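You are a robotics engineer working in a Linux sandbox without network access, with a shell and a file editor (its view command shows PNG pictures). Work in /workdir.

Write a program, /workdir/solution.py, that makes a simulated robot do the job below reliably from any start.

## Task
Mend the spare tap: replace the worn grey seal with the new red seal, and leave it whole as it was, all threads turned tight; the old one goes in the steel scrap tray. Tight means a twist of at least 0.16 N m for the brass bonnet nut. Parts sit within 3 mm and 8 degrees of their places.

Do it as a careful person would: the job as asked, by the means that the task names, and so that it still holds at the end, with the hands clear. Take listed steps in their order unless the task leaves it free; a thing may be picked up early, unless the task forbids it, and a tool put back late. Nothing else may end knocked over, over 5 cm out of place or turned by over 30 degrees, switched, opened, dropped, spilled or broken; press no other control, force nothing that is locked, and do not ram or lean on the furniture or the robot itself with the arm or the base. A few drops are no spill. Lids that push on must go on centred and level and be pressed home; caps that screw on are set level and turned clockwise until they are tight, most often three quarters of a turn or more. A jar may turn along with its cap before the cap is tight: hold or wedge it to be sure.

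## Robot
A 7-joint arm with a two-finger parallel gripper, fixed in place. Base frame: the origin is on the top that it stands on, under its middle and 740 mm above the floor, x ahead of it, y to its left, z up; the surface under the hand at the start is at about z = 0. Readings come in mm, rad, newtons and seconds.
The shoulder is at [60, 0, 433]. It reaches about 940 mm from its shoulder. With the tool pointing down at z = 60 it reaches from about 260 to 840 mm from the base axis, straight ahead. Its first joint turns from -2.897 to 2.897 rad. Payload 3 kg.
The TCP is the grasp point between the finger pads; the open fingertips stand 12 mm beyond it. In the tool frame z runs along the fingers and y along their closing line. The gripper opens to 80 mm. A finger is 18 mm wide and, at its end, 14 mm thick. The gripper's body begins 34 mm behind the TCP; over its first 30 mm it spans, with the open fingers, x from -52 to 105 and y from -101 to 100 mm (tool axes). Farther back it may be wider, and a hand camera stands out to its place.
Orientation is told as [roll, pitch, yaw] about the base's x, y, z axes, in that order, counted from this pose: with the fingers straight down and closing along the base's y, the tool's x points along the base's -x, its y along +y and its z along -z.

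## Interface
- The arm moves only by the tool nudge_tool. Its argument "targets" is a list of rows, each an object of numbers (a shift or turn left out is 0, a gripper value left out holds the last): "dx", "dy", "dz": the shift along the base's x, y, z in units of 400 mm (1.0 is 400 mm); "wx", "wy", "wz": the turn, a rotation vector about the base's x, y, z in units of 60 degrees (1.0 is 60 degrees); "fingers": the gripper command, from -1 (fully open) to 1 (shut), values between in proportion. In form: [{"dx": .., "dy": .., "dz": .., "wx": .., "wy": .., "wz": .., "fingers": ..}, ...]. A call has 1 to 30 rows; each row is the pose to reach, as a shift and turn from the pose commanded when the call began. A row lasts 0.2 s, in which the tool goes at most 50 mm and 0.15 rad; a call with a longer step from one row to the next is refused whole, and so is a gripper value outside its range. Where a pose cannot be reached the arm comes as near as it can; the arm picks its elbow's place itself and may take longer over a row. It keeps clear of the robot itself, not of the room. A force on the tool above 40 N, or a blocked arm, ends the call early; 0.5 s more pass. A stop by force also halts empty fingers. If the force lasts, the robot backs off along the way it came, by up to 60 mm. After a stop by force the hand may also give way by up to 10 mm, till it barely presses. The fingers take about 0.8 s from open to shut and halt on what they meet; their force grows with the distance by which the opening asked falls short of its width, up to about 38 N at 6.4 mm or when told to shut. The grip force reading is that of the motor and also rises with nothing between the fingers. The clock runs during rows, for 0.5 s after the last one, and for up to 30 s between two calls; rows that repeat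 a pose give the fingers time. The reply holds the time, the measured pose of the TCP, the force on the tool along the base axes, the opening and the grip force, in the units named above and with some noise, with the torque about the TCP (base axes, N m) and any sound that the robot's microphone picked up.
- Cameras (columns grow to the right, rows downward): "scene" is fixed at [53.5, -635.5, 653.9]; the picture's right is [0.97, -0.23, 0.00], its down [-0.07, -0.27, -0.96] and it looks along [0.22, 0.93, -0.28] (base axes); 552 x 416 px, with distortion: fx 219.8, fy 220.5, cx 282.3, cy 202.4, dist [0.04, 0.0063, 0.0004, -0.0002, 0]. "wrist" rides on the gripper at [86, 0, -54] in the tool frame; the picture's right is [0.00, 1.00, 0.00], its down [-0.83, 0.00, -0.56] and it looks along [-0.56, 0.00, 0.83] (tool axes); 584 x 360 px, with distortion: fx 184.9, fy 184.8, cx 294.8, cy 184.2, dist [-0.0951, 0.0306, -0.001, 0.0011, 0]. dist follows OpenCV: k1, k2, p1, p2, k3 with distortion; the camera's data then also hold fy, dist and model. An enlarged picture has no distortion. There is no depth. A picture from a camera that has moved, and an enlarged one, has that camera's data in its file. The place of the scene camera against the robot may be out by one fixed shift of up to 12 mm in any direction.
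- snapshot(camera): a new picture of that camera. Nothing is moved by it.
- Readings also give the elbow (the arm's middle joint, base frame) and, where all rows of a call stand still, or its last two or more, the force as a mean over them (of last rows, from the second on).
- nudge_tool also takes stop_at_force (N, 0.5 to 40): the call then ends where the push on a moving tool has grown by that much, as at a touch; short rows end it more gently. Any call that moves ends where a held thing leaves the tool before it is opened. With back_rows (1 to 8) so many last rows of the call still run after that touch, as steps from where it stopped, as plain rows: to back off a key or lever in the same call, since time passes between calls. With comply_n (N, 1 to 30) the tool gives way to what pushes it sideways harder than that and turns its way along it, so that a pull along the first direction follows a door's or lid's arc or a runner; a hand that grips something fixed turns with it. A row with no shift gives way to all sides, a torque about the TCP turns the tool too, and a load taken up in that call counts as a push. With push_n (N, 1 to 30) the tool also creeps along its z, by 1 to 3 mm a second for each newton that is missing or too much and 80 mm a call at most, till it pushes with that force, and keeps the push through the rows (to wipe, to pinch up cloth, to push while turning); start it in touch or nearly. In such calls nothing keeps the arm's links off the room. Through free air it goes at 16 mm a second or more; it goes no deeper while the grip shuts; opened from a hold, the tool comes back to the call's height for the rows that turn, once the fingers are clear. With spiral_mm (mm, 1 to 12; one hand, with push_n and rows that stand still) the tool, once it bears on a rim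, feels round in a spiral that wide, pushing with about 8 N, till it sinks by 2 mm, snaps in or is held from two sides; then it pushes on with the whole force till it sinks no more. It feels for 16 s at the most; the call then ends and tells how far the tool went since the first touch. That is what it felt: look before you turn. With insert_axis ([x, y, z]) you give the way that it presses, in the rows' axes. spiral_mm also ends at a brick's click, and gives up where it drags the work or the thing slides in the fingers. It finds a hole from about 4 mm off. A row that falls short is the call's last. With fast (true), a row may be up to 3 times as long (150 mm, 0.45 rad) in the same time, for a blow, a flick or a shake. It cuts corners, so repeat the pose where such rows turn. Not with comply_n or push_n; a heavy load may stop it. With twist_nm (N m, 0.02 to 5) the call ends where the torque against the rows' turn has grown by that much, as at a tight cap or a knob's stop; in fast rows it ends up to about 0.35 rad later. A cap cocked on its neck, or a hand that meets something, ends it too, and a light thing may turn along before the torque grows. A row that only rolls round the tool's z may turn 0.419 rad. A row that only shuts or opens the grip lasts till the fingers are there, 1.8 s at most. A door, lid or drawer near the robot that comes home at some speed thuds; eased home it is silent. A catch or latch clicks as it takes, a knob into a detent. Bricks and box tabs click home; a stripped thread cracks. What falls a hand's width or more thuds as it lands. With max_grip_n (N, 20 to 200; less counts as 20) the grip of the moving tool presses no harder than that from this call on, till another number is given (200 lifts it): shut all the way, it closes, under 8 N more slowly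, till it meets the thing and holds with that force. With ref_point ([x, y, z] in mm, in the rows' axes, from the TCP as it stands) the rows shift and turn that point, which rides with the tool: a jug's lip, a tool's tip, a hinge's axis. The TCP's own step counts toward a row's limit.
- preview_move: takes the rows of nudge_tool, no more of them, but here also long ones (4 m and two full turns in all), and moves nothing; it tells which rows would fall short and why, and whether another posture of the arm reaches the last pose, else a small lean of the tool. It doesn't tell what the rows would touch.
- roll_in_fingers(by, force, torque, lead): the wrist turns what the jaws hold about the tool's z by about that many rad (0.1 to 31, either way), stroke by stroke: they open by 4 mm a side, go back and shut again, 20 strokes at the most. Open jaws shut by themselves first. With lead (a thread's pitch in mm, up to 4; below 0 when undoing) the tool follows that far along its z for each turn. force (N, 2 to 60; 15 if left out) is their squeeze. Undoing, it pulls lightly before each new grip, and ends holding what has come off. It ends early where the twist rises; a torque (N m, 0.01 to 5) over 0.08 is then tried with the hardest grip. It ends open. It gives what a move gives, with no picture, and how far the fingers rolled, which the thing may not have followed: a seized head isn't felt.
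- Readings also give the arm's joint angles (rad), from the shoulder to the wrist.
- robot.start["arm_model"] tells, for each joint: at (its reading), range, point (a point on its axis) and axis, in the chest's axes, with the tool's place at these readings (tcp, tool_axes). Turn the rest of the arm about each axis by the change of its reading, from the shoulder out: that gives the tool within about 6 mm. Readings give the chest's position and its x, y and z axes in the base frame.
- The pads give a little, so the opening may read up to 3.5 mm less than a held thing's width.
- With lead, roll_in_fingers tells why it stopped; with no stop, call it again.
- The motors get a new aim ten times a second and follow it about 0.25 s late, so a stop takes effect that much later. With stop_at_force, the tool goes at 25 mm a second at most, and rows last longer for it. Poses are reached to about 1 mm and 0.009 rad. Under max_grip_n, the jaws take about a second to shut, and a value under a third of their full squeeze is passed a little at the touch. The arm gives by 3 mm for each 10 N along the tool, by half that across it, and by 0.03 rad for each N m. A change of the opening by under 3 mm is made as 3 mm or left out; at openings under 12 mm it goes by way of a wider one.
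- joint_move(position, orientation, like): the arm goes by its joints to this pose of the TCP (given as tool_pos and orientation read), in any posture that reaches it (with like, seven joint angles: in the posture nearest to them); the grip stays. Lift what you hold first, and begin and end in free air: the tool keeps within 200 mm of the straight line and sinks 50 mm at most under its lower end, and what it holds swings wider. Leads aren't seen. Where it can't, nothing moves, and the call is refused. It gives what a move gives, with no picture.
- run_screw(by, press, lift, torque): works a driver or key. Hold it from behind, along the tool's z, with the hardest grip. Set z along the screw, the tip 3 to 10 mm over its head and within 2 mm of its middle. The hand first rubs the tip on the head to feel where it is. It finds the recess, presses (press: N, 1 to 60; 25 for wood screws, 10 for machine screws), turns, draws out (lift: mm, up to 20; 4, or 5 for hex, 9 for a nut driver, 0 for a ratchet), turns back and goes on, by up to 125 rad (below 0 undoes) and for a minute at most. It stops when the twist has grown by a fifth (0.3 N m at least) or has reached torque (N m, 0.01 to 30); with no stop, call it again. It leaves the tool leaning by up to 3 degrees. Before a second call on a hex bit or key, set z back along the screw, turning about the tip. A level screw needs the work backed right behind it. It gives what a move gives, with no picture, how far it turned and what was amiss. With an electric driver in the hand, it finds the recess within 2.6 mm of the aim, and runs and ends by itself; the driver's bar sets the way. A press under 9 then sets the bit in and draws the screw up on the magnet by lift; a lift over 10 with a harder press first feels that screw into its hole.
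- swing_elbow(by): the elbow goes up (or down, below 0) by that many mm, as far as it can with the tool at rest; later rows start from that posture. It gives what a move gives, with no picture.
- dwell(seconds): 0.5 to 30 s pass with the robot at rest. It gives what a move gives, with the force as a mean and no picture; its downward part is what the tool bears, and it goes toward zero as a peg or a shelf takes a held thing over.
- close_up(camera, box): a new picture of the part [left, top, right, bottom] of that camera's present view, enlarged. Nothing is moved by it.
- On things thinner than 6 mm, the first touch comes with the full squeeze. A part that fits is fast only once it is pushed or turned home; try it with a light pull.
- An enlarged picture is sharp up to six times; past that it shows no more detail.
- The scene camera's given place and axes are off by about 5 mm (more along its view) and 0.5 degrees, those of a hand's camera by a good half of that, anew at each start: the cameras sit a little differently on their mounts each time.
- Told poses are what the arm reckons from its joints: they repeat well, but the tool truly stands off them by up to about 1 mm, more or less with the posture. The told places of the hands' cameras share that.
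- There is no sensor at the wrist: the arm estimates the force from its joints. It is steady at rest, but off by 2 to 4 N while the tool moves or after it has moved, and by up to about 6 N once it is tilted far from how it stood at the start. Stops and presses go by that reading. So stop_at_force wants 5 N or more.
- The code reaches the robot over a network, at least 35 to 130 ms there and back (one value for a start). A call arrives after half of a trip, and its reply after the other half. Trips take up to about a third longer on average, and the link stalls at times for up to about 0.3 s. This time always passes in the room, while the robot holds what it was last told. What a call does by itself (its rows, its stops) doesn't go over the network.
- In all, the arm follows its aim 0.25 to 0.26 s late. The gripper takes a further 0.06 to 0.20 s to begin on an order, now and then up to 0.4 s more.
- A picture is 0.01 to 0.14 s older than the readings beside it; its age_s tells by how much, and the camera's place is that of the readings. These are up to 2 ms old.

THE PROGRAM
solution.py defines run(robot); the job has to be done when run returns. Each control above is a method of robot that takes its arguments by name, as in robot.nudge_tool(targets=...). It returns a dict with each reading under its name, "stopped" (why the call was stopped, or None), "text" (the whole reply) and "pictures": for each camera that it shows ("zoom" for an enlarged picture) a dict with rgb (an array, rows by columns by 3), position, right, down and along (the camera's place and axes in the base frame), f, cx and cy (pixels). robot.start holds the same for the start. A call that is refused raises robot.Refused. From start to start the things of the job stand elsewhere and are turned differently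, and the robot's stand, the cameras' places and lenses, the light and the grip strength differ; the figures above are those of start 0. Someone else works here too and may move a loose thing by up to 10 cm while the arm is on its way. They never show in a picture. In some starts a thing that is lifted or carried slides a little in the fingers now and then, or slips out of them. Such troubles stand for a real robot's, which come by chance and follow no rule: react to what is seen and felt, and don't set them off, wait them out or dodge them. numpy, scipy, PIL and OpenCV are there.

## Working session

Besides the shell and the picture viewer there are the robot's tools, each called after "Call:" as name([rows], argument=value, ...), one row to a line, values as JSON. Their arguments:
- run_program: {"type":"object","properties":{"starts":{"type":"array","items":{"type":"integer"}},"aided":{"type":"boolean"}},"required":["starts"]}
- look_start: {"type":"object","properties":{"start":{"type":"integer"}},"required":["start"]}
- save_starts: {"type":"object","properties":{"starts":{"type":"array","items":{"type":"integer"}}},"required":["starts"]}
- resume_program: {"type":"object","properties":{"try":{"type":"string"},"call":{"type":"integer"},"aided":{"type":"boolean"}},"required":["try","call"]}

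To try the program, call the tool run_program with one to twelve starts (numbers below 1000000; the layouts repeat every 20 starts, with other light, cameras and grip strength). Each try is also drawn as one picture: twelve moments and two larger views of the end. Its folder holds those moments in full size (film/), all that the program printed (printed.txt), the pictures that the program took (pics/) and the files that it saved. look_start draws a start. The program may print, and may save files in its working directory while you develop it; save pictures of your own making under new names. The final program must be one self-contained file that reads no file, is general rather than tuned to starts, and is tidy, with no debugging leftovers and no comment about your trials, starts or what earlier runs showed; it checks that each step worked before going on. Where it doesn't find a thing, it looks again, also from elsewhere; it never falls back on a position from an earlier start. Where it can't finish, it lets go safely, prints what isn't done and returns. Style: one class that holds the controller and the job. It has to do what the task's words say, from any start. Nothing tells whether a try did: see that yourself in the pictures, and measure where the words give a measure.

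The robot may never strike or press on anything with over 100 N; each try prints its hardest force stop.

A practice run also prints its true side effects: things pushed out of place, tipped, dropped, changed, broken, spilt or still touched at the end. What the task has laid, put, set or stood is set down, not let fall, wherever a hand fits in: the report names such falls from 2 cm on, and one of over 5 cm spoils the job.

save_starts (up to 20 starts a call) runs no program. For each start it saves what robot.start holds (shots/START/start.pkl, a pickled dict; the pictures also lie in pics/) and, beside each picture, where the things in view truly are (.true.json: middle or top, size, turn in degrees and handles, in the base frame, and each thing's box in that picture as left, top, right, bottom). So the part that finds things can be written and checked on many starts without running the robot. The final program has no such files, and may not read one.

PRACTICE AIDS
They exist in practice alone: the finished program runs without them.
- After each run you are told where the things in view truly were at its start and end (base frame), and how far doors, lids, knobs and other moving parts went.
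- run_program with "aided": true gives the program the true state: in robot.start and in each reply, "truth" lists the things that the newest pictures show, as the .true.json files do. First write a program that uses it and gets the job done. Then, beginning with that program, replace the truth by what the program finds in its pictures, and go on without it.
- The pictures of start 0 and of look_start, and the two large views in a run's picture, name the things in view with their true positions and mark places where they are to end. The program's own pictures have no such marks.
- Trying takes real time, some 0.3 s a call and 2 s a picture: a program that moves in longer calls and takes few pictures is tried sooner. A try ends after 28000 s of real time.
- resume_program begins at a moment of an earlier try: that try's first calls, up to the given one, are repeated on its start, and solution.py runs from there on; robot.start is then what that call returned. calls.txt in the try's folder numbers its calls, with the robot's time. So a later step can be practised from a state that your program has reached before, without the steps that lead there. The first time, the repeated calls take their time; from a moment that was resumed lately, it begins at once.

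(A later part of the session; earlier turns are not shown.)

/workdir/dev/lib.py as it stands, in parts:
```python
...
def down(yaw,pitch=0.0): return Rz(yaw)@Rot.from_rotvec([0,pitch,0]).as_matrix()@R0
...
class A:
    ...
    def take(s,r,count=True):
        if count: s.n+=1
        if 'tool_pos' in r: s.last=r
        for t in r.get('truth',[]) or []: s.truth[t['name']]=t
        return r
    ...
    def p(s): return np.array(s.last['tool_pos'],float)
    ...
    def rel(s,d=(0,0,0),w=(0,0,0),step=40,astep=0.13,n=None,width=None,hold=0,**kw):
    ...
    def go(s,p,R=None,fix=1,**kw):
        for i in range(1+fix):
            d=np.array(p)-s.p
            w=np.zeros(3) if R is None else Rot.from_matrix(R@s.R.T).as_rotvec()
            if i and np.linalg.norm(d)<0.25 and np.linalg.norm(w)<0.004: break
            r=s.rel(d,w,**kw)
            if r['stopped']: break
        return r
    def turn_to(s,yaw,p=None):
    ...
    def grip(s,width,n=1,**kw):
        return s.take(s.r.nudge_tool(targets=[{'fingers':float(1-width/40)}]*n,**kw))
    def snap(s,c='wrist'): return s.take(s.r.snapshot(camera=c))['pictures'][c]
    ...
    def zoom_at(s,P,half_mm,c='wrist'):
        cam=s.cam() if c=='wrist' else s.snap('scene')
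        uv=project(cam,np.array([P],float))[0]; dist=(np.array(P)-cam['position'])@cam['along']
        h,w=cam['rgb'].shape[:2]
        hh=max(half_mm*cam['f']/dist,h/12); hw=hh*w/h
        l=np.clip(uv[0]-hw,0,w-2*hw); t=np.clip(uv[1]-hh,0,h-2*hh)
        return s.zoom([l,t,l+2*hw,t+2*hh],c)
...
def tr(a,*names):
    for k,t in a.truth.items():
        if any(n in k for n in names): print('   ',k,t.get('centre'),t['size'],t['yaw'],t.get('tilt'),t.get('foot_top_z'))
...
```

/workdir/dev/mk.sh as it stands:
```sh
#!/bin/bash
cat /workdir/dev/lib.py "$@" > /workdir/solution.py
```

View /workdir/pics/g.png

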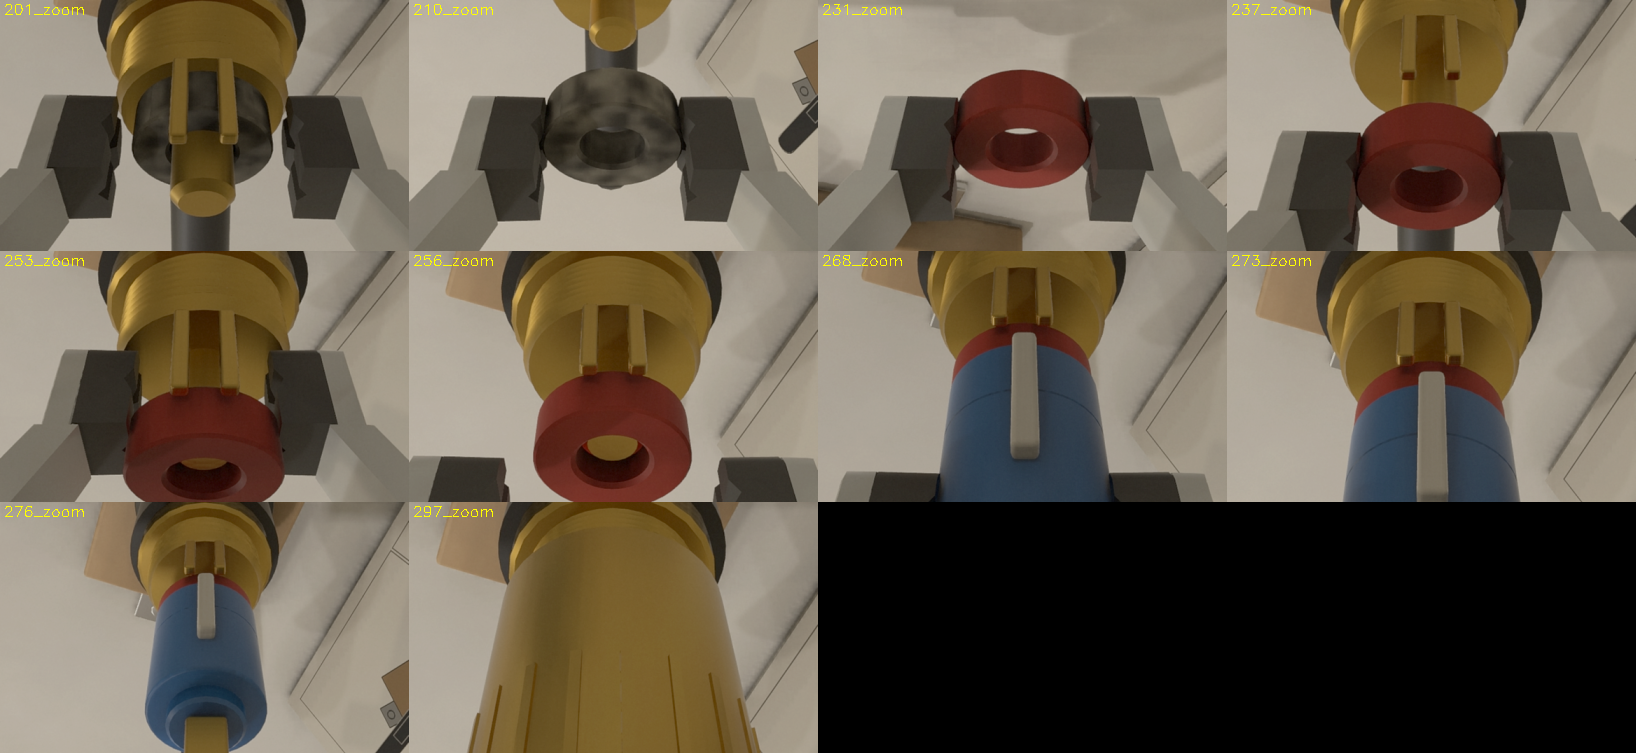

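```bash
cd /workdir; cat >> dev/lib.py <<'EOF'
def home(a,p,yaw):
    az=np.arctan2(p[1],p[0]-60)
    a.take(a.r.joint_move(position=list(map(float,p)),orientation=[0,0,yaw],like=[az,0.22,0,2.42,0,0.5,az-yaw]))
def sh(a,tag=''):
    r=a.last
    extra=[l for l in r['text'].split('\n') if l.split(':')[0] not in ('time','tool_pos','orientation','wrist_force','torque','width','grip_force','joint angles','elbow','chest position','chest axes',"joints allow a turn about the tool's z of",'mean force')]
    print(f'[{a.n}]',tag,r['time'],r['tool_pos'],r['orientation'],'F',r['wrist_force'],'Tz',r['torque'][2],'w',r['width'],'g',r['grip_force'],[e[:150] for e in extra])
def guard(a,dz,f,step=1.0,tag='guard',**kw):
    a.rel((0,0,dz),step=step,stop_at_force=f,**kw); sh(a,tag)
def pushn(a,f,n=10,tag='pushn',**kw):
    a.take(a.r.nudge_tool(targets=[{}]*n,push_n=f,**kw)); sh(a,tag)
EOF
cat > dev/e9.py <<'EOF'
def run(robot):
    a=A(robot); a.snap()
    x,y=550,65; yaw=np.radians(20); D=down(yaw)
    a.turn_to(yaw,[x,y,135]); a.grip(36); a.go([x,y,106],D,step=10)
    a.grip(24.5); sh(a,'grip'); a.rel((0,0,20),step=2); sh(a,'pulled')
    a.go([x,y,200],D,fix=0); a.go([517,-45,200],D,fix=0); a.go([517,-45,22],D)
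    guard(a,-8,5); a.grip(36); a.rel((0,0,60))
    a.go([517,-45,200],D,fix=0); a.go([391,67,200],D,fix=0); a.go([391,67,60],D,width=40)
    a.go([391,67,14],D); a.grip(25); sh(a,'grip')
    a.go([391,67,200],D,fix=0); home(a,[x,y,200],yaw); a.go([x,y,126],D)
    guard(a,-10,12); a.zoom_at([x,y,105],25); tr(a,'red')
    a.grip(36); a.go([x,y,135],D); a.grip(14); sh(a,'narrow'); a.zoom_at([x,y,105],25); tr(a,'red')
    guard(a,-12,6)
    for f in (10,14,18,22,26,30): pushn(a,f)
    a.zoom_at([x,y,97],25); a.rel((0,0,30),step=5); a.zoom_at([x,y,97],25);tr(a,'red')
    a.go([x,y,200],D,fix=0); a.go([339.7,-159.7,200],D,fix=0); a.go([339.7,-159.7,90],D,width=60)
    a.go([339.7,-159.7,33.5],D,step=20); a.grip(0,max_grip_n=200); sh(a,'grip')
    a.go([339.7,-159.7,200],D,fix=0); home(a,[x,y,200],yaw); a.go([x,y,148],D)
    guard(a,-20,8); pushn(a,12)
    a.zoom_at([x,y,97],25); a.grip(45); a.rel((0,0,45)); a.zoom_at([x,y,117],35);tr(a,'red','cart')
    a.go([x,y,200],D,fix=0); a.go([380,-70.3,200],D,fix=0,width=70); a.go([380,-70.3,56],D,step=20); a.grip(0); sh(a,'grip')
    a.go([380,-70.3,240],D,fix=0); home(a,[x,y,240],yaw); a.go([x,y,200],D); guard(a,-45,8,2); guard(a,-20,6); pushn(a,5)
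    a.zoom_at([x,y,97],25); tr(a,'nut')
    for i in range(5):
        r=a.take(robot.roll_in_fingers(by=6.28,lead=2,force=30,torque=0.4)); sh(a,'roll'); a.snap(); tr(a,'nut','cart')
        if r['stopped']: break
EOF
dev/mk.sh dev/e9.py
```

```text
(no output)
```

Call:
resume_program(try="008_start20", call=154, aided=true)

```text
start 20: the program ran to its end; ended at 461 s after 80 calls; force stops 0; side effects: none; picture: runs/012_start20/film.png
truly, at the start (base frame, mm): new red seal middle [391.0, 67.0, 5.0], turned 91.0 degrees; black tap handle middle [579.0, 76.0, 163.0], turned -70.0 degrees; black shroud middle [550.0, 65.0, 109.0], turned -70.0 degrees; scrap top [517.0, -45.0, 4.0], turned 71.0 degrees; leaflet middle [442.0, 249.0, 133.0], turned 0.0 degrees
truly, at the end (base frame, mm): blue tap cartridge middle [548.0, 64.0, 134.0], turned -70.0 degrees; black tap handle middle [468.0, -158.0, 12.0], turned -69.0 degrees; brass bonnet nut middle [550.0, 65.0, 110.0], turned -147.0 degrees; black shroud middle [559.0, -170.0, 41.0], turned -69.0 degrees; worn grey seal middle [516.0, -45.0, 9.0], turned -70.0 degrees; scrap top [517.0, -45.0, 4.0], turned 71.0 degrees; steel scrap tray middle [517.0, -45.0, 11.0], turned 71.0 degrees; leaflet middle [442.0, 249.0, 133.0], turned 0.0 degrees
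.6, -1.5, 28.1] Tz 0.13 w 14.6 g 0.2 []
[42] pushn 309.1 [549.8, 64.3, 113.9] [0.0, -0.003, 0.349] F [-10.5, -1.5, 30.6] Tz 0.12 w 14.3 g 0.0 []
    new red seal [551.0, 65.0, 96.0] [28.0, 27.0, 9.0] 92.0 0 [92.0, 101.0]
[52] grip 319.9 [339.6, -159.9, 34.0] [-0.007, -0.003, 0.351] F [-1.1, 0.1, -1.3] Tz 0.09 w 26.9 g 36.9 []
[56] guard 329.6 [551.0, 65.6, 135.3] [-0.002, -0.007, 0.347] F [0.4, -1.2, 1.9] Tz 0.17 w 26.5 g 37.4 ["stopped in row 16: the force on the tool changed by as much as was asked; the commanded pose now lies on the row's line, as far along as the tool got"]
[57] pushn 332.2 [551.1, 65.5, 135.3] [0.0, -0.007, 0.347] F [-0.2, -0.4, 12.8] Tz 0.21 w 26.5 g 36.9 []
    new red seal [551.0, 65.0, 97.0] [28.0, 27.0, 9.0] 92.0 0 [92.0, 101.0]
    blue tap cartridge [548.0, 64.0, 134.0] [28.0, 32.0, 66.0] -70.0 0 [101.0, 167.0]
[66] grip 342.2 [380.0, -70.5, 56.3] [0.002, -0.002, 0.347] F [-0.1, 0.4, -1.3] Tz 0.21 w 43.9 g 37.5 []
[71] guard 353.3 [550.6, 65.1, 154.4] [0.005, 0.003, 0.349] F [-1.2, 1.7, -1.4] Tz 0.22 w 43.9 g 36.9 []
[72] guard 356.8 [550.6, 65.2, 142.0] [0.005, 0.003, 0.349] F [0.9, -0.8, -3.3] Tz 0.19 w 43.9 g 37.1 ["stopped in row 15: the force on the tool changed by as much as was asked; the commanded pose now lies on the row's line, as far along as the tool got"]
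[73] pushn 359.4 [550.6, 65.2, 141.9] [0.005, 0.003, 0.349] F [-2.1, -1.3, 4.9] Tz 0.18 w 43.9 g 36.5 []
    brass bonnet nut [550.0, 65.0, 116.0] [45.0, 45.0, 62.0] -147.0 0 [85.0, 147.0]
[75] roll 389.5 [550.0, 65.0, 140.0] [0.011, 0.002, 0.342] F [0.4, -0.9, 0.7] Tz 0.05 w 67.0 g 0.1 ['fingers rolled: 6.283', 'strokes: 4']
    blue tap cartridge [548.0, 64.0, 134.0] [28.0, 32.0, 66.0] -70.0 0 [101.0, 167.0]
    brass bonnet nut [550.0, 65.0, 114.0] [45.0, 45.0, 62.0] -148.0 0 [83.0, 145.0]
[77] roll 420.1 [550.8, 64.5, 138.2] [0.022, 0.007, 0.344] F [-0.3, 1.2, -0.4] Tz 0.06 w 67.0 g 0.1 ['fingers rolled: 6.283', 'strokes: 4']
    blue tap cartridge [548.0, 64.0, 134.0] [28.0, 32.0, 66.0] -70.0 0 [101.0, 167.0]
    brass bonnet nut [550.0, 65.0, 112.0] [45.0, 45.0, 62.0] -148.0 0 [81.0, 143.0]
[79] roll 460.4 [550.7, 64.9, 136.3] [0.012, -0.003, 0.367] F [0.6, 1.1, -0.3] Tz 0.07 w 67.0 g 0.1 ['fingers rolled: 5.794', 'strokes: 5', 'stopped: the twist at the wrist rose to the torque asked for']
    blue tap cartridge [548.0, 64.0, 134.0] [28.0, 32.0, 66.0] -70.0 0 [101.0, 167.0]
    brass bonnet nut [550.0, 65.0, 110.0] [45.0, 45.0, 62.0] -147.0 0 [79.0, 141.0]
```

```bash
cd /workdir; head -22 runs/012_start20/printed.txt | cut -c1-190; tail -1 runs/012_start20/calls.txt
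```

```text
[8] grip 258.3 [549.8, 65.1, 106.4] [0.002, 0.007, 0.353] F [0.0, -0.6, -0.8] Tz 0.05 w 27.5 g 14.6 []
[9] pulled 260.8 [550.2, 65.3, 126.5] [0.002, 0.002, 0.346] F [0.0, 0.8, -1.0] Tz 0.01 w 27.5 g 15.4 []
[14] guard 266.9 [516.7, -45.2, 18.5] [-0.005, 0.0, 0.345] F [0.2, 0.8, -0.3] Tz 0.12 w 27.5 g 14.4 ["stopped in row 5: the force on the tool changed by as much as was asked; the commanded p
[23] grip 277.9 [391.2, 67.2, 13.8] [0.007, 0.0, 0.346] F [0.7, 0.1, 0.2] Tz 0.03 w 21.1 g 21.4 ['stopped in row 1: the held thing left the tool; the commanded pose is now the measured one']
[28] guard 287.1 [550.3, 64.9, 120.9] [0.0, -0.01, 0.349] F [-0.8, 1.4, 9.7] Tz 0.25 w 26.2 g 5.9 []
    new red seal [551.0, 65.0, 111.0] [28.0, 27.0, 9.0] 92.0 1 [106.0, 116.0]
[34] narrow 291.1 [549.9, 64.4, 134.6] [0.002, -0.001, 0.349] F [-0.2, 0.5, -1.2] Tz 0.03 w 14.6 g 0.2 []
    new red seal [551.0, 65.0, 111.0] [28.0, 27.0, 9.0] 92.0 1 [106.0, 116.0]
[36] guard 293.6 [549.9, 63.9, 128.9] [0.002, -0.001, 0.349] F [-0.3, 0.6, -0.9] Tz 0.09 w 14.6 g 0.1 ["stopped in row 9: the force on the tool changed by as much as was asked; the commanded
[37] pushn 296.1 [549.9, 63.9, 128.7] [0.002, -0.003, 0.349] F [-5.3, -0.1, 11.5] Tz 0.1 w 14.6 g 0.0 []
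[38] pushn 298.8 [550.0, 64.3, 128.3] [0.002, -0.001, 0.349] F [-5.9, -0.2, 13.5] Tz 0.1 w 14.6 g 0.1 []
[39] pushn 301.4 [549.8, 64.2, 126.2] [0.002, -0.003, 0.349] F [-6.6, -0.5, 17.5] Tz 0.11 w 14.6 g 0.1 []
[40] pushn 303.9 [549.7, 64.4, 120.7] [0.002, -0.003, 0.349] F [-7.8, -1.3, 19.4] Tz 0.14 w 14.6 g 0.0 []
[41] pushn 306.5 [549.8, 64.3, 113.9] [0.0, -0.003, 0.349] F [-9.6, -1.5, 28.1] Tz 0.13 w 14.6 g 0.2 []
[42] pushn 309.1 [549.8, 64.3, 113.9] [0.0, -0.003, 0.349] F [-10.5, -1.5, 30.6] Tz 0.12 w 14.3 g 0.0 []
    new red seal [551.0, 65.0, 96.0] [28.0, 27.0, 9.0] 92.0 0 [92.0, 101.0]
[52] grip 319.9 [339.6, -159.9, 34.0] [-0.007, -0.003, 0.351] F [-1.1, 0.1, -1.3] Tz 0.09 w 26.9 g 36.9 []
[56] guard 329.6 [551.0, 65.6, 135.3] [-0.002, -0.007, 0.347] F [0.4, -1.2, 1.9] Tz 0.17 w 26.5 g 37.4 ["stopped in row 16: the force on the tool changed by as much as was asked; the command
[57] pushn 332.2 [551.1, 65.5, 135.3] [0.0, -0.007, 0.347] F [-0.2, -0.4, 12.8] Tz 0.21 w 26.5 g 36.9 []
    new red seal [551.0, 65.0, 97.0] [28.0, 27.0, 9.0] 92.0 0 [92.0, 101.0]
    blue tap cartridge [548.0, 64.0, 134.0] [28.0, 32.0, 66.0] -70.0 0 [101.0, 167.0]
[66] grip 342.2 [380.0, -70.5, 56.3] [0.002, -0.002, 0.347] F [-0.1, 0.4, -1.3] Tz 0.21 w 43.9 g 37.5 []
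234 460.5 s snapshot
```

```bash
cd /workdir; sed -n '174,178p' runs/012_start20/calls.txt; cat > dev/e10.py <<'EOF'
def run(robot):
    a=A(robot); a.snap()
    x,y=550,65; yaw=np.radians(20); D=down(yaw)
    a.go([x,y,136],D); a.grip(0); sh(a,'grip')
    for i in range(5):
        a.rel(w=(0,0,-0.006),hold=3); sh(a,'cw')
    a.snap(); tr(a,'nut')
    a.grip(70); sh(a,'open'); a.go([x,y,230],D,fix=0); a.go([559.4,-169.6,230],D,fix=0,width=80); a.go([559.4,-169.6,70],D,step=20); a.grip(0); sh(a,'grip')
    a.go([559.4,-169.6,255],D,fix=0); home(a,[x,y,255],yaw); a.go([x,y,215],D); guard(a,-58,8,2); guard(a,-25,6)
    for f in (6,10,14,18,22,26): pushn(a,f,n=5)
    a.grip(80); a.rel((0,0,60)); a.zoom_at([x,y,150],30); tr(a,'shroud')
    a.go([440,-169.7,230],D,fix=0,width=60); a.go([440,-169.7,14],D,step=20); a.grip(0); sh(a,'grip')
    a.go([440,-169.7,210],D,fix=0); home(a,[x,y,210],yaw); a.go([x,y,185],D); a.zoom_at([x,y,170],30); tr(a,'handle'); guard(a,-25,6)
    for f in (6,10,14,18,22,26): pushn(a,f,n=5)
    a.grip(60); a.rel((0,0,60)); a.zoom_at([x,y,170],30); tr(a,'handle')
    a.go([391,67,200],D,fix=0)
EOF
dev/mk.sh dev/e10.py
```

```text
174 274.9 s nudge_tool
175 275.9 s nudge_tool
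176 276.7 s nudge_tool
177 277.9 s nudge_tool
178 280.0 s nudge_tool
```

Call:
resume_program(try="012_start20", call=234, aided=true)

```text
start 20: the program ran to its end; ended at 544 s after 51 calls; force stops 0; side effects: none; picture: runs/013_start20/film.png
truly, at the start (base frame, mm): new red seal middle [391.0, 67.0, 5.0], turned 91.0 degrees; black tap handle middle [579.0, 76.0, 163.0], turned -70.0 degrees; black shroud middle [550.0, 65.0, 109.0], turned -70.0 degrees; scrap top [517.0, -45.0, 4.0], turned 71.0 degrees; leaflet middle [442.0, 249.0, 133.0], turned 0.0 degrees
truly, at the end (base frame, mm): black tap handle middle [580.0, 77.0, 165.0], turned -68.0 degrees; black shroud middle [550.0, 65.0, 109.0], turned -70.0 degrees; worn grey seal middle [516.0, -45.0, 9.0], turned -70.0 degrees; scrap top [517.0, -45.0, 4.0], turned 71.0 degrees; leaflet middle [442.0, 249.0, 133.0], turned 0.0 degrees; steel scrap tray middle [517.0, -45.0, 11.0], turned 71.0 degrees
.0, 65.0, 110.0] [45.0, 45.0, 62.0] -147.0 0 [79.0, 141.0]
[11] open 472.1 [549.8, 64.7, 136.3] [0.002, 0.0, 0.322] F [-0.2, 0.0, -0.9] Tz 0.04 w 70.0 g 0.2 []
[16] grip 482.0 [559.2, -169.8, 70.0] [0.002, 0.004, 0.353] F [-0.9, 1.2, -0.9] Tz 0.07 w 53.0 g 37.6 []
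[21] guard 493.1 [549.9, 65.0, 157.2] [-0.002, 0.0, 0.349] F [-0.9, -1.1, -0.2] Tz 0.09 w 53.0 g 37.3 []
[22] guard 498.0 [550.0, 65.1, 138.2] [-0.002, 0.0, 0.349] F [-1.6, -0.3, -0.2] Tz 0.11 w 53.0 g 36.6 ["stopped in row 21: the force on the tool changed by as much as was asked; the commanded pose now lies on the row's line, as far along as the tool got"]
[23] pushn 499.6 [550.4, 64.9, 138.1] [0.0, -0.002, 0.351] F [-1.9, 0.2, 5.2] Tz 0.15 w 53.0 g 36.6 []
[24] pushn 501.1 [550.9, 65.2, 138.1] [0.0, 0.001, 0.351] F [-3.9, -0.5, 9.4] Tz 0.17 w 53.0 g 37.2 []
[25] pushn 502.7 [550.3, 65.0, 136.9] [0.0, 0.0, 0.349] F [-4.7, -3.0, 13.9] Tz 0.16 w 53.0 g 36.9 ['heard: snap']
[26] pushn 504.3 [550.3, 64.9, 136.9] [0.002, -0.002, 0.349] F [-4.8, -1.7, 18.1] Tz 0.14 w 53.0 g 36.8 []
[27] pushn 505.9 [550.4, 64.9, 136.9] [0.0, -0.004, 0.351] F [-6.4, -1.9, 20.9] Tz 0.16 w 53.0 g 36.8 []
[28] pushn 507.4 [550.4, 64.9, 136.9] [0.0, -0.004, 0.351] F [-8.5, -2.2, 25.9] Tz 0.14 w 53.0 g 37.1 []
    black shroud [550.0, 65.0, 109.0] [53.0, 53.0, 83.0] -70.0 0 [67.0, 150.0]
[35] grip 519.1 [440.2, -169.8, 14.0] [0.003, 0.002, 0.352] F [0.4, 0.3, 1.0] Tz 0.1 w 35.4 g 36.5 []
    black tap handle [578.0, 77.0, 183.0] [36.0, 98.0, 24.0] -69.0 0 [171.0, 195.0]
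[41] guard 530.5 [550.4, 65.3, 167.2] [0.002, 0.0, 0.351] F [-0.6, 1.0, 0.3] Tz 0.14 w 35.4 g 36.4 ["stopped in row 22: the force on the tool changed by as much as was asked; the commanded pose now lies on the row's line, as far along as the tool got"]
[42] pushn 532.1 [550.6, 65.3, 167.2] [0.002, -0.002, 0.351] F [-1.9, 0.9, 5.1] Tz 0.15 w 35.4 g 36.8 []
[43] pushn 533.7 [550.9, 65.2, 167.1] [0.002, -0.002, 0.351] F [-3.4, 0.7, 9.0] Tz 0.15 w 35.4 g 36.6 []
[44] pushn 535.2 [550.7, 65.1, 167.0] [0.002, -0.003, 0.351] F [-2.2, -0.2, 13.5] Tz 0.13 w 35.4 g 36.3 []
[45] pushn 536.8 [550.9, 65.2, 167.0] [0.002, -0.005, 0.351] F [-3.1, -0.3, 15.9] Tz 0.14 w 35.4 g 36.7 []
[46] pushn 538.4 [551.7, 65.5, 167.1] [0.0, -0.007, 0.351] F [-6.2, -0.7, 22.1] Tz 0.12 w 35.4 g 37.0 []
[47] pushn 540.0 [551.9, 65.3, 166.3] [0.0, -0.008, 0.351] F [-6.6, -0.4, 23.4] Tz 0.15 w 35.4 g 37.1 []
    black tap handle [580.0, 77.0, 165.0] [36.0, 98.0, 24.0] -68.0 0 [153.0, 177.0]
```

```bash
cd /workdir; cat runs/013_start20/printed.txt | cut -c1-170
```

```text
[4] grip 463.8 [549.8, 64.7, 136.3] [0.002, 0.0, 0.351] F [-0.1, 0.8, 0.0] Tz 0.02 w 43.9 g 36.0 []
[5] cw 465.2 [549.8, 64.7, 136.3] [0.002, 0.0, 0.351] F [-0.1, 0.4, 0.0] Tz 0.31 w 43.9 g 37.0 []
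[6] cw 466.6 [549.8, 64.7, 136.3] [0.002, 0.0, 0.351] F [0.0, 0.4, 0.0] Tz 0.28 w 43.9 g 37.1 []
[7] cw 467.9 [549.8, 64.7, 136.3] [0.002, 0.0, 0.349] F [0.1, 0.3, 0.1] Tz 0.58 w 43.9 g 37.6 []
[8] cw 469.3 [549.8, 64.7, 136.3] [0.002, 0.0, 0.347] F [0.2, 0.1, 0.1] Tz 0.81 w 43.9 g 37.0 []
[9] cw 470.7 [549.8, 64.7, 136.3] [0.002, 0.0, 0.347] F [0.2, 0.0, 0.0] Tz 0.82 w 43.9 g 37.4 []
    brass bonnet nut [550.0, 65.0, 110.0] [45.0, 45.0, 62.0] -147.0 0 [79.0, 141.0]
[11] open 472.1 [549.8, 64.7, 136.3] [0.002, 0.0, 0.322] F [-0.2, 0.0, -0.9] Tz 0.04 w 70.0 g 0.2 []
[16] grip 482.0 [559.2, -169.8, 70.0] [0.002, 0.004, 0.353] F [-0.9, 1.2, -0.9] Tz 0.07 w 53.0 g 37.6 []
[21] guard 493.1 [549.9, 65.0, 157.2] [-0.002, 0.0, 0.349] F [-0.9, -1.1, -0.2] Tz 0.09 w 53.0 g 37.3 []
[22] guard 498.0 [550.0, 65.1, 138.2] [-0.002, 0.0, 0.349] F [-1.6, -0.3, -0.2] Tz 0.11 w 53.0 g 36.6 ["stopped in row 21: the force on the tool changed by as much as was
[23] pushn 499.6 [550.4, 64.9, 138.1] [0.0, -0.002, 0.351] F [-1.9, 0.2, 5.2] Tz 0.15 w 53.0 g 36.6 []
[24] pushn 501.1 [550.9, 65.2, 138.1] [0.0, 0.001, 0.351] F [-3.9, -0.5, 9.4] Tz 0.17 w 53.0 g 37.2 []
[25] pushn 502.7 [550.3, 65.0, 136.9] [0.0, 0.0, 0.349] F [-4.7, -3.0, 13.9] Tz 0.16 w 53.0 g 36.9 ['heard: snap']
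[26] pushn 504.3 [550.3, 64.9, 136.9] [0.002, -0.002, 0.349] F [-4.8, -1.7, 18.1] Tz 0.14 w 53.0 g 36.8 []
[27] pushn 505.9 [550.4, 64.9, 136.9] [0.0, -0.004, 0.351] F [-6.4, -1.9, 20.9] Tz 0.16 w 53.0 g 36.8 []
[28] pushn 507.4 [550.4, 64.9, 136.9] [0.0, -0.004, 0.351] F [-8.5, -2.2, 25.9] Tz 0.14 w 53.0 g 37.1 []
    black shroud [550.0, 65.0, 109.0] [53.0, 53.0, 83.0] -70.0 0 [67.0, 150.0]
[35] grip 519.1 [440.2, -169.8, 14.0] [0.003, 0.002, 0.352] F [0.4, 0.3, 1.0] Tz 0.1 w 35.4 g 36.5 []
    black tap handle [578.0, 77.0, 183.0] [36.0, 98.0, 24.0] -69.0 0 [171.0, 195.0]
[41] guard 530.5 [550.4, 65.3, 167.2] [0.002, 0.0, 0.351] F [-0.6, 1.0, 0.3] Tz 0.14 w 35.4 g 36.4 ["stopped in row 22: the force on the tool changed by as much as was as
[42] pushn 532.1 [550.6, 65.3, 167.2] [0.002, -0.002, 0.351] F [-1.9, 0.9, 5.1] Tz 0.15 w 35.4 g 36.8 []
[43] pushn 533.7 [550.9, 65.2, 167.1] [0.002, -0.002, 0.351] F [-3.4, 0.7, 9.0] Tz 0.15 w 35.4 g 36.6 []
[44] pushn 535.2 [550.7, 65.1, 167.0] [0.002, -0.003, 0.351] F [-2.2, -0.2, 13.5] Tz 0.13 w 35.4 g 36.3 []
[45] pushn 536.8 [550.9, 65.2, 167.0] [0.002, -0.005, 0.351] F [-3.1, -0.3, 15.9] Tz 0.14 w 35.4 g 36.7 []
[46] pushn 538.4 [551.7, 65.5, 167.1] [0.0, -0.007, 0.351] F [-6.2, -0.7, 22.1] Tz 0.12 w 35.4 g 37.0 []
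[47] pushn 540.0 [551.9, 65.3, 166.3] [0.0, -0.008, 0.351] F [-6.6, -0.4, 23.4] Tz 0.15 w 35.4 g 37.1 []
    black tap handle [580.0, 77.0, 165.0] [36.0, 98.0, 24.0] -68.0 0 [153.0, 177.0]
```

```bash
cd /workdir; cat > dev/aided1.py <<'EOF'
import numpy as np, cv2, pickle
from scipy.spatial.transform import Rotation as Rot
R0=np.diag([-1.,1.,-1.])
def Rz(a): return Rot.from_rotvec([0,0,a]).as_matrix()
def wrap(a): return (a+np.pi)%(2*np.pi)-np.pi
def azim(p): return np.arctan2(p[1],p[0]-60)
def reach(p): return np.hypot(p[1],p[0]-60)
def project(c,P):
    P=np.asarray(P,float)
    q=(P-np.array(c['position']))@np.array([c['right'],c['down'],c['along']]).T
    x,y=q[...,0]/q[...,2],q[...,1]/q[...,2]
    if 'dist' in c:
        k1,k2,p1,p2,k3=c['dist']; r2=x*x+y*y; f=1+k1*r2+k2*r2**2+k3*r2**3
        x,y=x*f+2*p1*x*y+p2*(r2+2*x*x),y*f+p1*(r2+2*y*y)+2*p2*x*y
    return np.stack([c['cx']+c['f']*x,c['cy']+c.get('fy',c['f'])*y],-1)
PARTS=dict(handle=dict(n='black tap handle',home=153,h=24,r=18,g=14),shroud=dict(n='black shroud',home=67,h=83,r=26.5,g=70),
  nut=dict(n='brass bonnet nut',home=79,h=62,r=22.3,g=57),cart=dict(n='blue tap cartridge',home=101,h=66,r=13.6,g=34),
  old=dict(n='worn grey seal',home=92,h=9,r=13.8,g=14),new=dict(n='new red seal',home=92,h=9,r=13.8,g=14))
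class Stop(Exception): pass
class J:
    def __init__(s,robot):
        s.r=robot; s.truth={}; s.log=[]; s.take(robot.start); s.p=s.mp.copy(); s.yaw=s.last['orientation'][2]; s.R=s.mR
        c=robot.start['pictures']['wrist']; s.c0=c
        s.mount=(s.mR.T@(np.array(c['position'])-s.mp),s.mR.T@np.array([c['right'],c['down'],c['along']]).T)
        s.parked={}; s.held=None; s.top=178
        for k in ('scene','wrist'): s.rec('start_'+k,robot.start['pictures'][k],robot.start)
    def take(s,r):
        if 'tool_pos' in r:
            s.last=r; s.mp=np.array(r['tool_pos'],float); s.mR=Rot.from_euler('xyz',r['orientation']).as_matrix()@R0
        for t in r.get('truth',[]) or []: s.truth[t['name']]=t
        return r
    def rec(s,tag,pic,r):
        q={k:v for k,v in pic.items() if k!='rgb'}; q['png']=cv2.imencode('.png',pic['rgb'])[1]
        s.log.append(dict(tag=tag,pic=q,p=s.mp.copy(),R=s.mR.copy(),width=s.last['width'],truth=r.get('truth'),q=s.last['joint angles']))
    def sh(s,tag=''):
        r=s.last
        extra=[l for l in r['text'].split('\n') if l.split(':')[0] not in ('time','tool_pos','orientation','wrist_force','torque','width','grip_force','joint angles','elbow','chest position','chest axes',"joints allow a turn about the tool's z of",'mean force')]
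        print(tag,r['time'],r['tool_pos'],r['orientation'],'F',r['wrist_force'],'w',r['width'],'g',r['grip_force'],'q35',r['joint angles'][2],r['joint angles'][4],[e[:70] for e in extra])
    def resync(s):
        s.p=s.mp.copy(); s.R=s.mR.copy(); s.yaw+=wrap(s.last['orientation'][2]-s.yaw)
    def call(s,poses,width=None,**kw):
        rows=[]
        for p,R in poses:
            d=(p-s.p)/400; w=Rot.from_matrix(R@s.R.T).as_rotvec()/(np.pi/3)
            row=dict(zip(('dx','dy','dz','wx','wy','wz'),map(float,np.r_[d,w])))
            if width is not None: row['fingers']=float(np.clip(1-width/40,-1,1))
            rows.append(row)
        r=s.take(s.r.nudge_tool(targets=rows,**kw))
        if r['stopped'] or 'push_n' in kw or 'out of reach' in r['text'] or np.linalg.norm(s.mp-poses[-1][0])>15:
            if r['stopped'] and 'as much as was asked' not in r['stopped'] or 'out of reach' in r['text']: s.sh('!!')
            s.resync()
        else:
            s.p,s.R=poses[-1][0].copy(),poses[-1][1]
        if s.held and (s.last['width']<PARTS[s.held]['r']*2-9): raise Stop('lost '+s.held)
        return r
    def path(s,p,yaw,step=40,polar=False):
        p=np.array(p,float)
        n=max(1,int(np.ceil(max(np.linalg.norm(p-s.p)*(1.2 if polar else 1)/step,abs(yaw-s.yaw)/0.13))))
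        f=np.arange(1,n+1)/n; P=s.p+f[:,None]*(p-s.p)
        if polar:
            a=azim(s.p)+f*(azim(p)-azim(s.p)); r=reach(s.p)+f*(reach(p)-reach(s.p)); P[:,0]=60+r*np.cos(a); P[:,1]=r*np.sin(a)
        return P,s.yaw+f*(yaw-s.yaw)
    def move(s,p,yaw=None,step=40,polar=False,**kw):
        yaw=s.yaw if yaw is None else yaw
        P,Y=s.path(p,yaw,step,polar); m=20 if abs(yaw-s.yaw)>2.5 else 30
        for i in range(0,len(P),m):
            r=s.call([(a,Rz(b)@R0) for a,b in zip(P[i:i+m],Y[i:i+m])],**kw)
            if r['stopped']: break
            s.yaw=Y[i:i+m][-1]
        return r
    def toz(s,z,**kw): return s.move([s.p[0],s.p[1],z],**kw)
    def grip(s,w,**kw): return s.call([(s.p,s.R)],width=w,**kw)
    def push(s,f,n=8,**kw): return s.call([(s.p,s.R)]*n,push_n=f,**kw)
    def snap(s,tag,c='wrist'):
        r=s.take(s.r.snapshot(camera=c)); s.rec(tag,r['pictures'][c],r)
    def zoom(s,tag,P,half):
        c=dict(s.c0); M=s.mR@s.mount[1]; c.update(position=s.mp+s.mR@s.mount[0],right=M[:,0],down=M[:,1],along=M[:,2])
        uv=project(c,P); d=(np.array(P)-c['position'])@c['along']; h,w=360,584
        hh=min(h/2,max(half*c['f']/d,h/12)); hw=hh*w/h
        l=np.clip(uv[0]-hw,0,w-2*hw); t=np.clip(uv[1]-hh,0,h-2*hh)
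        r=s.take(s.r.close_up(camera='wrist',box=[int(v) for v in (l,t,l+2*hw,t+2*hh)])); s.rec(tag,r['pictures']['zoom'],r)
    def legal(s,p,yaw,m=0.25):
        mid=azim(p)+0.785
        return mid+np.clip(wrap(yaw-mid),-2.862+m,2.862-m)
    def obstacles(s,skip=()):
        pts=[]; a=np.linspace(0,6.28,16)
        def cyl(c,r,z): pts.append(np.c_[c[0]+r*np.cos(a),c[1]+r*np.sin(a),np.full(16,z)]); pts.append(np.array([[c[0],c[1],z]]))
        def box(c,yaw,hx,hy,z):
            u,v=np.meshgrid(np.linspace(-hx,hx,12),np.linspace(-hy,hy,12)); pts.append(np.c_[u.ravel(),v.ravel(),np.zeros(144)]@Rz(yaw).T+[c[0],c[1],z])
        if 'tap' not in skip:
            cyl(s.tap,28,min(s.top,150)); cyl(s.tap,18,s.top); box(s.tap,s.lever-0.35,68,40,22)
            for t in np.linspace(30,130,8): cyl(s.tap+t*np.array([np.cos(s.lever),np.sin(s.lever)]),12,60+t*0.55)
        L=s.truth.get('leaflet')
        if L:
            u,v=np.meshgrid(np.linspace(-210,210,30),np.linspace(0,1,20)); u=u.ravel(); v=v.ravel()
            for sg in (-1,1): pts.append(np.c_[u,sg*96*(1-v),265*v]@Rz(np.radians(L['yaw'])).T+[L['centre'][0],L['centre'][1],0])
        box([0,0],0,200,160,100)
        if 'tray' not in skip: box(s.truth['scrap']['top'],np.radians(s.truth['scrap']['yaw']),55,45,22)
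        if 'new' not in skip and s.new_loose: cyl(s.truth['new red seal']['centre'],14,9)
        for k,(c,y) in s.parked.items():
            if k in skip: continue
            cyl(c,PARTS[k]['r'],PARTS[k]['h'])
            if k=='handle':
                for t in (30,45,60,75): cyl(c+t*np.array([np.cos(y),np.sin(y)]),7,24)
        return np.vstack(pts)
    def clear(s,obs,p,yaw,w,part=None):
        q=(obs-p)@Rz(yaw)
        B=[(-12,12,w/2+16,-13),(-14,14,w/2+28,8),(-34,34,102,34),(-107,54,24,34)]
        if part: P=PARTS[part]; B.append((-P['r'],80 if part=='handle' else P['r'],P['r'],-P['g']))
        return min(np.sqrt(np.maximum(0,np.maximum(x0-q[:,0],q[:,0]-x1))**2+np.maximum(0,abs(q[:,1])-hy)**2+np.maximum(0,z-q[:,2])**2).min() for x0,x1,hy,z in B)
    def travel(s,p,yaw,width=None):
        obs=s.obstacles(); P,Y=s.path([p[0],p[1],s.p[2]],yaw,15,True); z=max(s.p[2],p[2])
        while min(s.clear(obs,np.r_[a[:2],z],b,80 if not s.held else s.last['width'],s.held) for a,b in zip(P,Y))<12: z+=10
        if z>s.p[2]+0.5: s.toz(z)
        s.move([p[0],p[1],z],yaw,polar=True,width=width)
        q=s.last['joint angles']
        if abs(q[2])>0.15 and reach(p)>350:
            s.sh('drift')
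            s.take(s.r.swing_elbow(by=300)); s.resync(); q=s.last['joint angles']; az=azim(p)
            if z>150:
                s.take(s.r.joint_move(position=[float(p[0]),float(p[1]),float(z)],orientation=[0,0,float(wrap(yaw))],like=[az,q[1],0,q[3],0,q[5],az-yaw])); s.resync()
            s.sh('reset')
        s.move(p,yaw)
    def best_yaw(s,p,w,skip,prefer,part=None):
        obs=s.obstacles(skip); Y=azim(p)+np.arange(-1.7,3.3,0.1)
        sc=[min(30,s.clear(obs,np.array(p),y,w,part))-2*abs(y-prefer) for y in Y]; y=Y[int(np.argmax(sc))]
        return y,s.clear(obs,np.array(p),y,w,part)
    def choose_spot(s,k):
        P=PARTS[k]; obs=s.obstacles(); best=None
        keep=[np.array(s.truth['scrap']['top'][:2]),np.array(s.truth['new red seal']['centre'][:2])]
        L=s.truth.get('leaflet')
        for r in range(100,261,20):
            for a in np.arange(0,6.28,0.15):
                c=s.tap+r*np.array([np.cos(a),np.sin(a)])
                if not 380<reach(c)<680: continue
                cost=r*0.3+sum(max(0,135-np.linalg.norm(c-q)) for q in keep)+sum(max(0,100-np.linalg.norm(c-q[0])) for q in s.parked.values())
                if L: cost+=max(0,260+((np.r_[c,0]-L['centre'])@Rz(np.radians(L['yaw'])))[1])
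                if best and cost>best[0]: continue
                for dy in (0,-0.5,0.5,-1,1,-1.5,1.5):
                    y=s.legal(c,s.tyaw+dy)
                    cc=cost+abs(dy)*8+6*max(0,30-s.clear(obs,np.r_[c,P['g']],y,min(80,2*P['r']+24),k))
                    if best is None or cc<best[0]: best=(cc,c,y)
        return best[1],best[2]
    def tr(s,k):
        t=s.truth.get(PARTS[k]['n'])
        if t: print('    truth',k,t['centre'],t['yaw'],t['tilt'],t['foot_top_z'],'| in hand',np.round((np.array(t['centre'])-s.mp)@Rz(s.yaw),1),round(np.degrees(wrap(np.radians(t['yaw']+90)-s.yaw))))
    def inhand(s,k,tag):
        P=PARTS[k]; s.zoom(tag+'_'+k,s.mp+[0,0,P['h']/2-P['g']],max(22,P['h']*0.62)); s.tr(k)
    def look(s,k,c,z0,tag):
        P=PARTS[k]; s.zoom(tag+'_'+k,[c[0],c[1],z0+P['h']/2],45 if k=='handle' else max(22,P['h']*0.62)); s.tr(k)
    def park(s,k):
        P=PARTS[k]; c,y=s.choose_spot(k); print('spot',k,c.round(),round(y,2))
        s.travel([c[0],c[1],P['g']+12],y); s.inhand(k,'prepark')
        s.toz(P['g']-5,step=1.5,stop_at_force=5); s.sh('down '+k)
        s.held=None; s.grip(min(80,2*P['r']+20)); s.parked[k]=(c,s.lever+y-s.tyaw); s.py=getattr(s,'py',{}); s.py[k]=y
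        s.toz(P['h']+38); s.look(k,c,0,'parked')
    def fetch(s,k):
        P=PARTS[k]; c,_=s.parked[k]
        s.travel([c[0],c[1],P['h']+38],s.py[k],width=min(80,2*P['r']+24)); s.look(k,c,0,'fetch')
        t=s.truth[P['n']]; cc=np.array(t['centre'][:2]); yy=np.radians(t['yaw']+90)
        cc=cc-{'handle':31,'cart':-2.3}.get(k,0)*np.array([np.cos(yy),np.sin(yy)])
        if np.linalg.norm(cc-c)>2.5: print('!! moved',k,cc,c); c=cc; s.move([c[0],c[1],s.p[2]])
        s.toz(P['g'],step=20); s.grip(0); s.sh('grip '+k); s.held=k; del s.parked[k]; s.inhand(k,'gripped')
        s.toz(P['g']+25,step=15)
        s.travel([*s.tap,s.top+8+P['g']],s.tyaw); s.inhand(k,'hover')
    def job(s):
        T=s.truth['black shroud']; s.tap=np.array(T['centre'][:2]); s.lever=np.radians(T['yaw']+90); s.new_loose=True
        s.tyaw=s.legal(s.tap,s.lever); az=azim(s.tap)
        d=s.tap-s.p[:2]; s.move(s.p,s.legal(s.p,np.arctan2(d[1],d[0]))); s.snap('aim')
        s.move([*s.tap,350],az-1.6,polar=True)
        for i,j in enumerate((-1.6,0,1.6,3.2)):
            s.move([*s.tap,350],az+j); s.snap(f'survey{i}'); s.zoom(f'dots_far{i}',[*s.tap,177],20)
        for i,j in enumerate((3.2,1.6,0,-1.6)):
            s.move([*s.tap,260 if i%2==0 else 215],az+j); s.zoom(f'dots{i}',[*s.tap,170],28)
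        s.move([*s.tap,215],s.tyaw); s.look('handle',s.tap,153,'ontap')
        for k,t in s.truth.items(): print('   ',t)
        for k,top in (('handle',167),('shroud',167),('nut',167),('cart',111)):
            P=PARTS[k]
            if k!='handle': s.travel([*s.tap,200],s.tyaw,width=min(80,2*P['r']+24)); s.look(k,s.tap,P['home'],'ontap')
            s.toz(P['home']+P['g'],step=20,width=min(80,2*P['r']+24))
            if k=='nut':
                s.take(s.r.roll_in_fingers(by=-25,lead=-2,force=30)); s.sh('undo'); s.yaw=azim(s.tap)-s.last['joint angles'][6]; s.resync(); s.move([*s.tap,s.p[2]])
            s.grip(0); s.sh('grip '+k); s.held=k; s.inhand(k,'gripped0')
            s.toz(s.p[2]+16,step=3); s.sh('pulled'); s.top=top
            s.toz(top+10+P['g'],step=15); s.inhand(k,'lifted'); s.park(k)
        s.travel([*s.tap,135],s.tyaw,width=36); s.look('old',s.tap,92,'ontap')
        s.toz(110,step=15); s.toz(100,step=1,stop_at_force=5); s.sh('boss'); s.toz(s.mp[2]+1.5)
        s.grip(24); s.sh('grip old'); s.held='old'; s.toz(128,step=2); s.toz(140); s.inhand('old','lifted')
        t=np.array(s.truth['scrap']['top']); y,cl=s.best_yaw([t[0],t[1],18],34,('tray',),s.yaw); print('tray',t,y,cl)
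        s.travel([t[0],t[1],100],y); s.snap('tray'); t=np.array(s.truth['scrap']['top']); s.move([t[0],t[1],100]); s.toz(26)
        s.toz(12,step=1.5,stop_at_force=5); s.sh('down old'); s.held=None; s.grip(36); s.toz(70); s.look('old',t,4,'parked')
        t=np.array(s.truth['new red seal']['centre'])
        for i in range(3):
            y,cl=s.best_yaw([t[0],t[1],14],42,('new',),s.yaw); print('seal',t,y,cl)
            s.travel([t[0],t[1],55],y,width=40); s.look('new',t,0,'fetch'); s.snap('fetchwide_new'); t2=np.array(s.truth['new red seal']['centre'])
            if np.linalg.norm(t-t2)<2: break
            print('!! moved seal'); t=t2
        s.toz(20,step=20); s.toz(8,step=1,stop_at_force=5); s.sh('table'); s.toz(s.mp[2]+1.2)
        s.grip(25.5); s.sh('grip new'); s.call([(s.p,s.R)]*2); s.sh('again'); s.held='new'; s.new_loose=False; s.inhand('new','gripped'); s.toz(40,step=15)
        s.travel([*s.tap,131],s.tyaw); s.inhand('new','hover')
        s.toz(116,step=1,stop_at_force=12); s.sh('started'); s.held=None; s.grip(36); s.toz(137); s.grip(14.5); s.look('new',s.tap,100,'started')
        s.move([*s.tap,120],step=1.5,stop_at_force=6)
        for f in (20,26,30):
            s.push(f,12); s.sh('press')
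            if s.mp[2]<115.5: break
        s.move([*s.tap,140],step=10); s.look('new',s.tap,92,'home')
        s.fetch('cart'); s.toz(130,step=1,stop_at_force=8); s.sh('cart in'); s.push(10); s.sh('cart push'); s.held=None; s.grip(48); s.top=167
        s.move([*s.tap,200]); s.look('cart',s.tap,101,'home')
        s.fetch('nut'); s.toz(155,step=2.5,stop_at_force=8); s.sh('nut in'); s.toz(135,step=1,stop_at_force=6); s.push(5); s.sh('nut on'); s.held=None
        r=s.take(s.r.roll_in_fingers(by=25,lead=2,force=30,torque=0.4)); s.sh('screw'); s.yaw=azim(s.tap)-s.last['joint angles'][6]; s.resync()
        s.move([*s.tap,200]); s.move([*s.tap,200],s.tyaw); s.look('nut',s.tap,79,'home')
        s.fetch('shroud'); s.toz(155,step=2.5,stop_at_force=8); s.sh('shroud in'); s.toz(132,step=1,stop_at_force=6); s.sh('shroud on')
        for f in (12,18,24,30):
            r=s.push(f,5); s.sh('push')
            if 'snap' in r['text']: break
        s.held=None; s.grip(80); s.move([*s.tap,200]); s.look('shroud',s.tap,67,'home')
        s.fetch('handle'); s.toz(160,step=1,stop_at_force=6); s.sh('handle on')
        for f in (10,18): s.push(f,5); s.sh('push')
        s.held=None; s.grip(60); s.move([*s.tap,215]); s.look('handle',s.tap,153,'home'); print('DONE')
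def run(robot):
    j=J(robot)
    try: j.job()
    except (Stop,robot.Refused) as e:
        print('STOP',e); j.held=None; j.snap('lost0'); j.snap('lost_scene','scene'); j.resync(); j.toz(330); j.snap('lost1'); j.move(j.p,j.legal(j.p,j.yaw+3.14)); j.snap('lost2')
        for k in PARTS: j.tr(k)
    finally: pickle.dump(j.log,open('log.pkl','wb'))
EOF
cp dev/aided1.py solution.py
```

```text
(no output)
```

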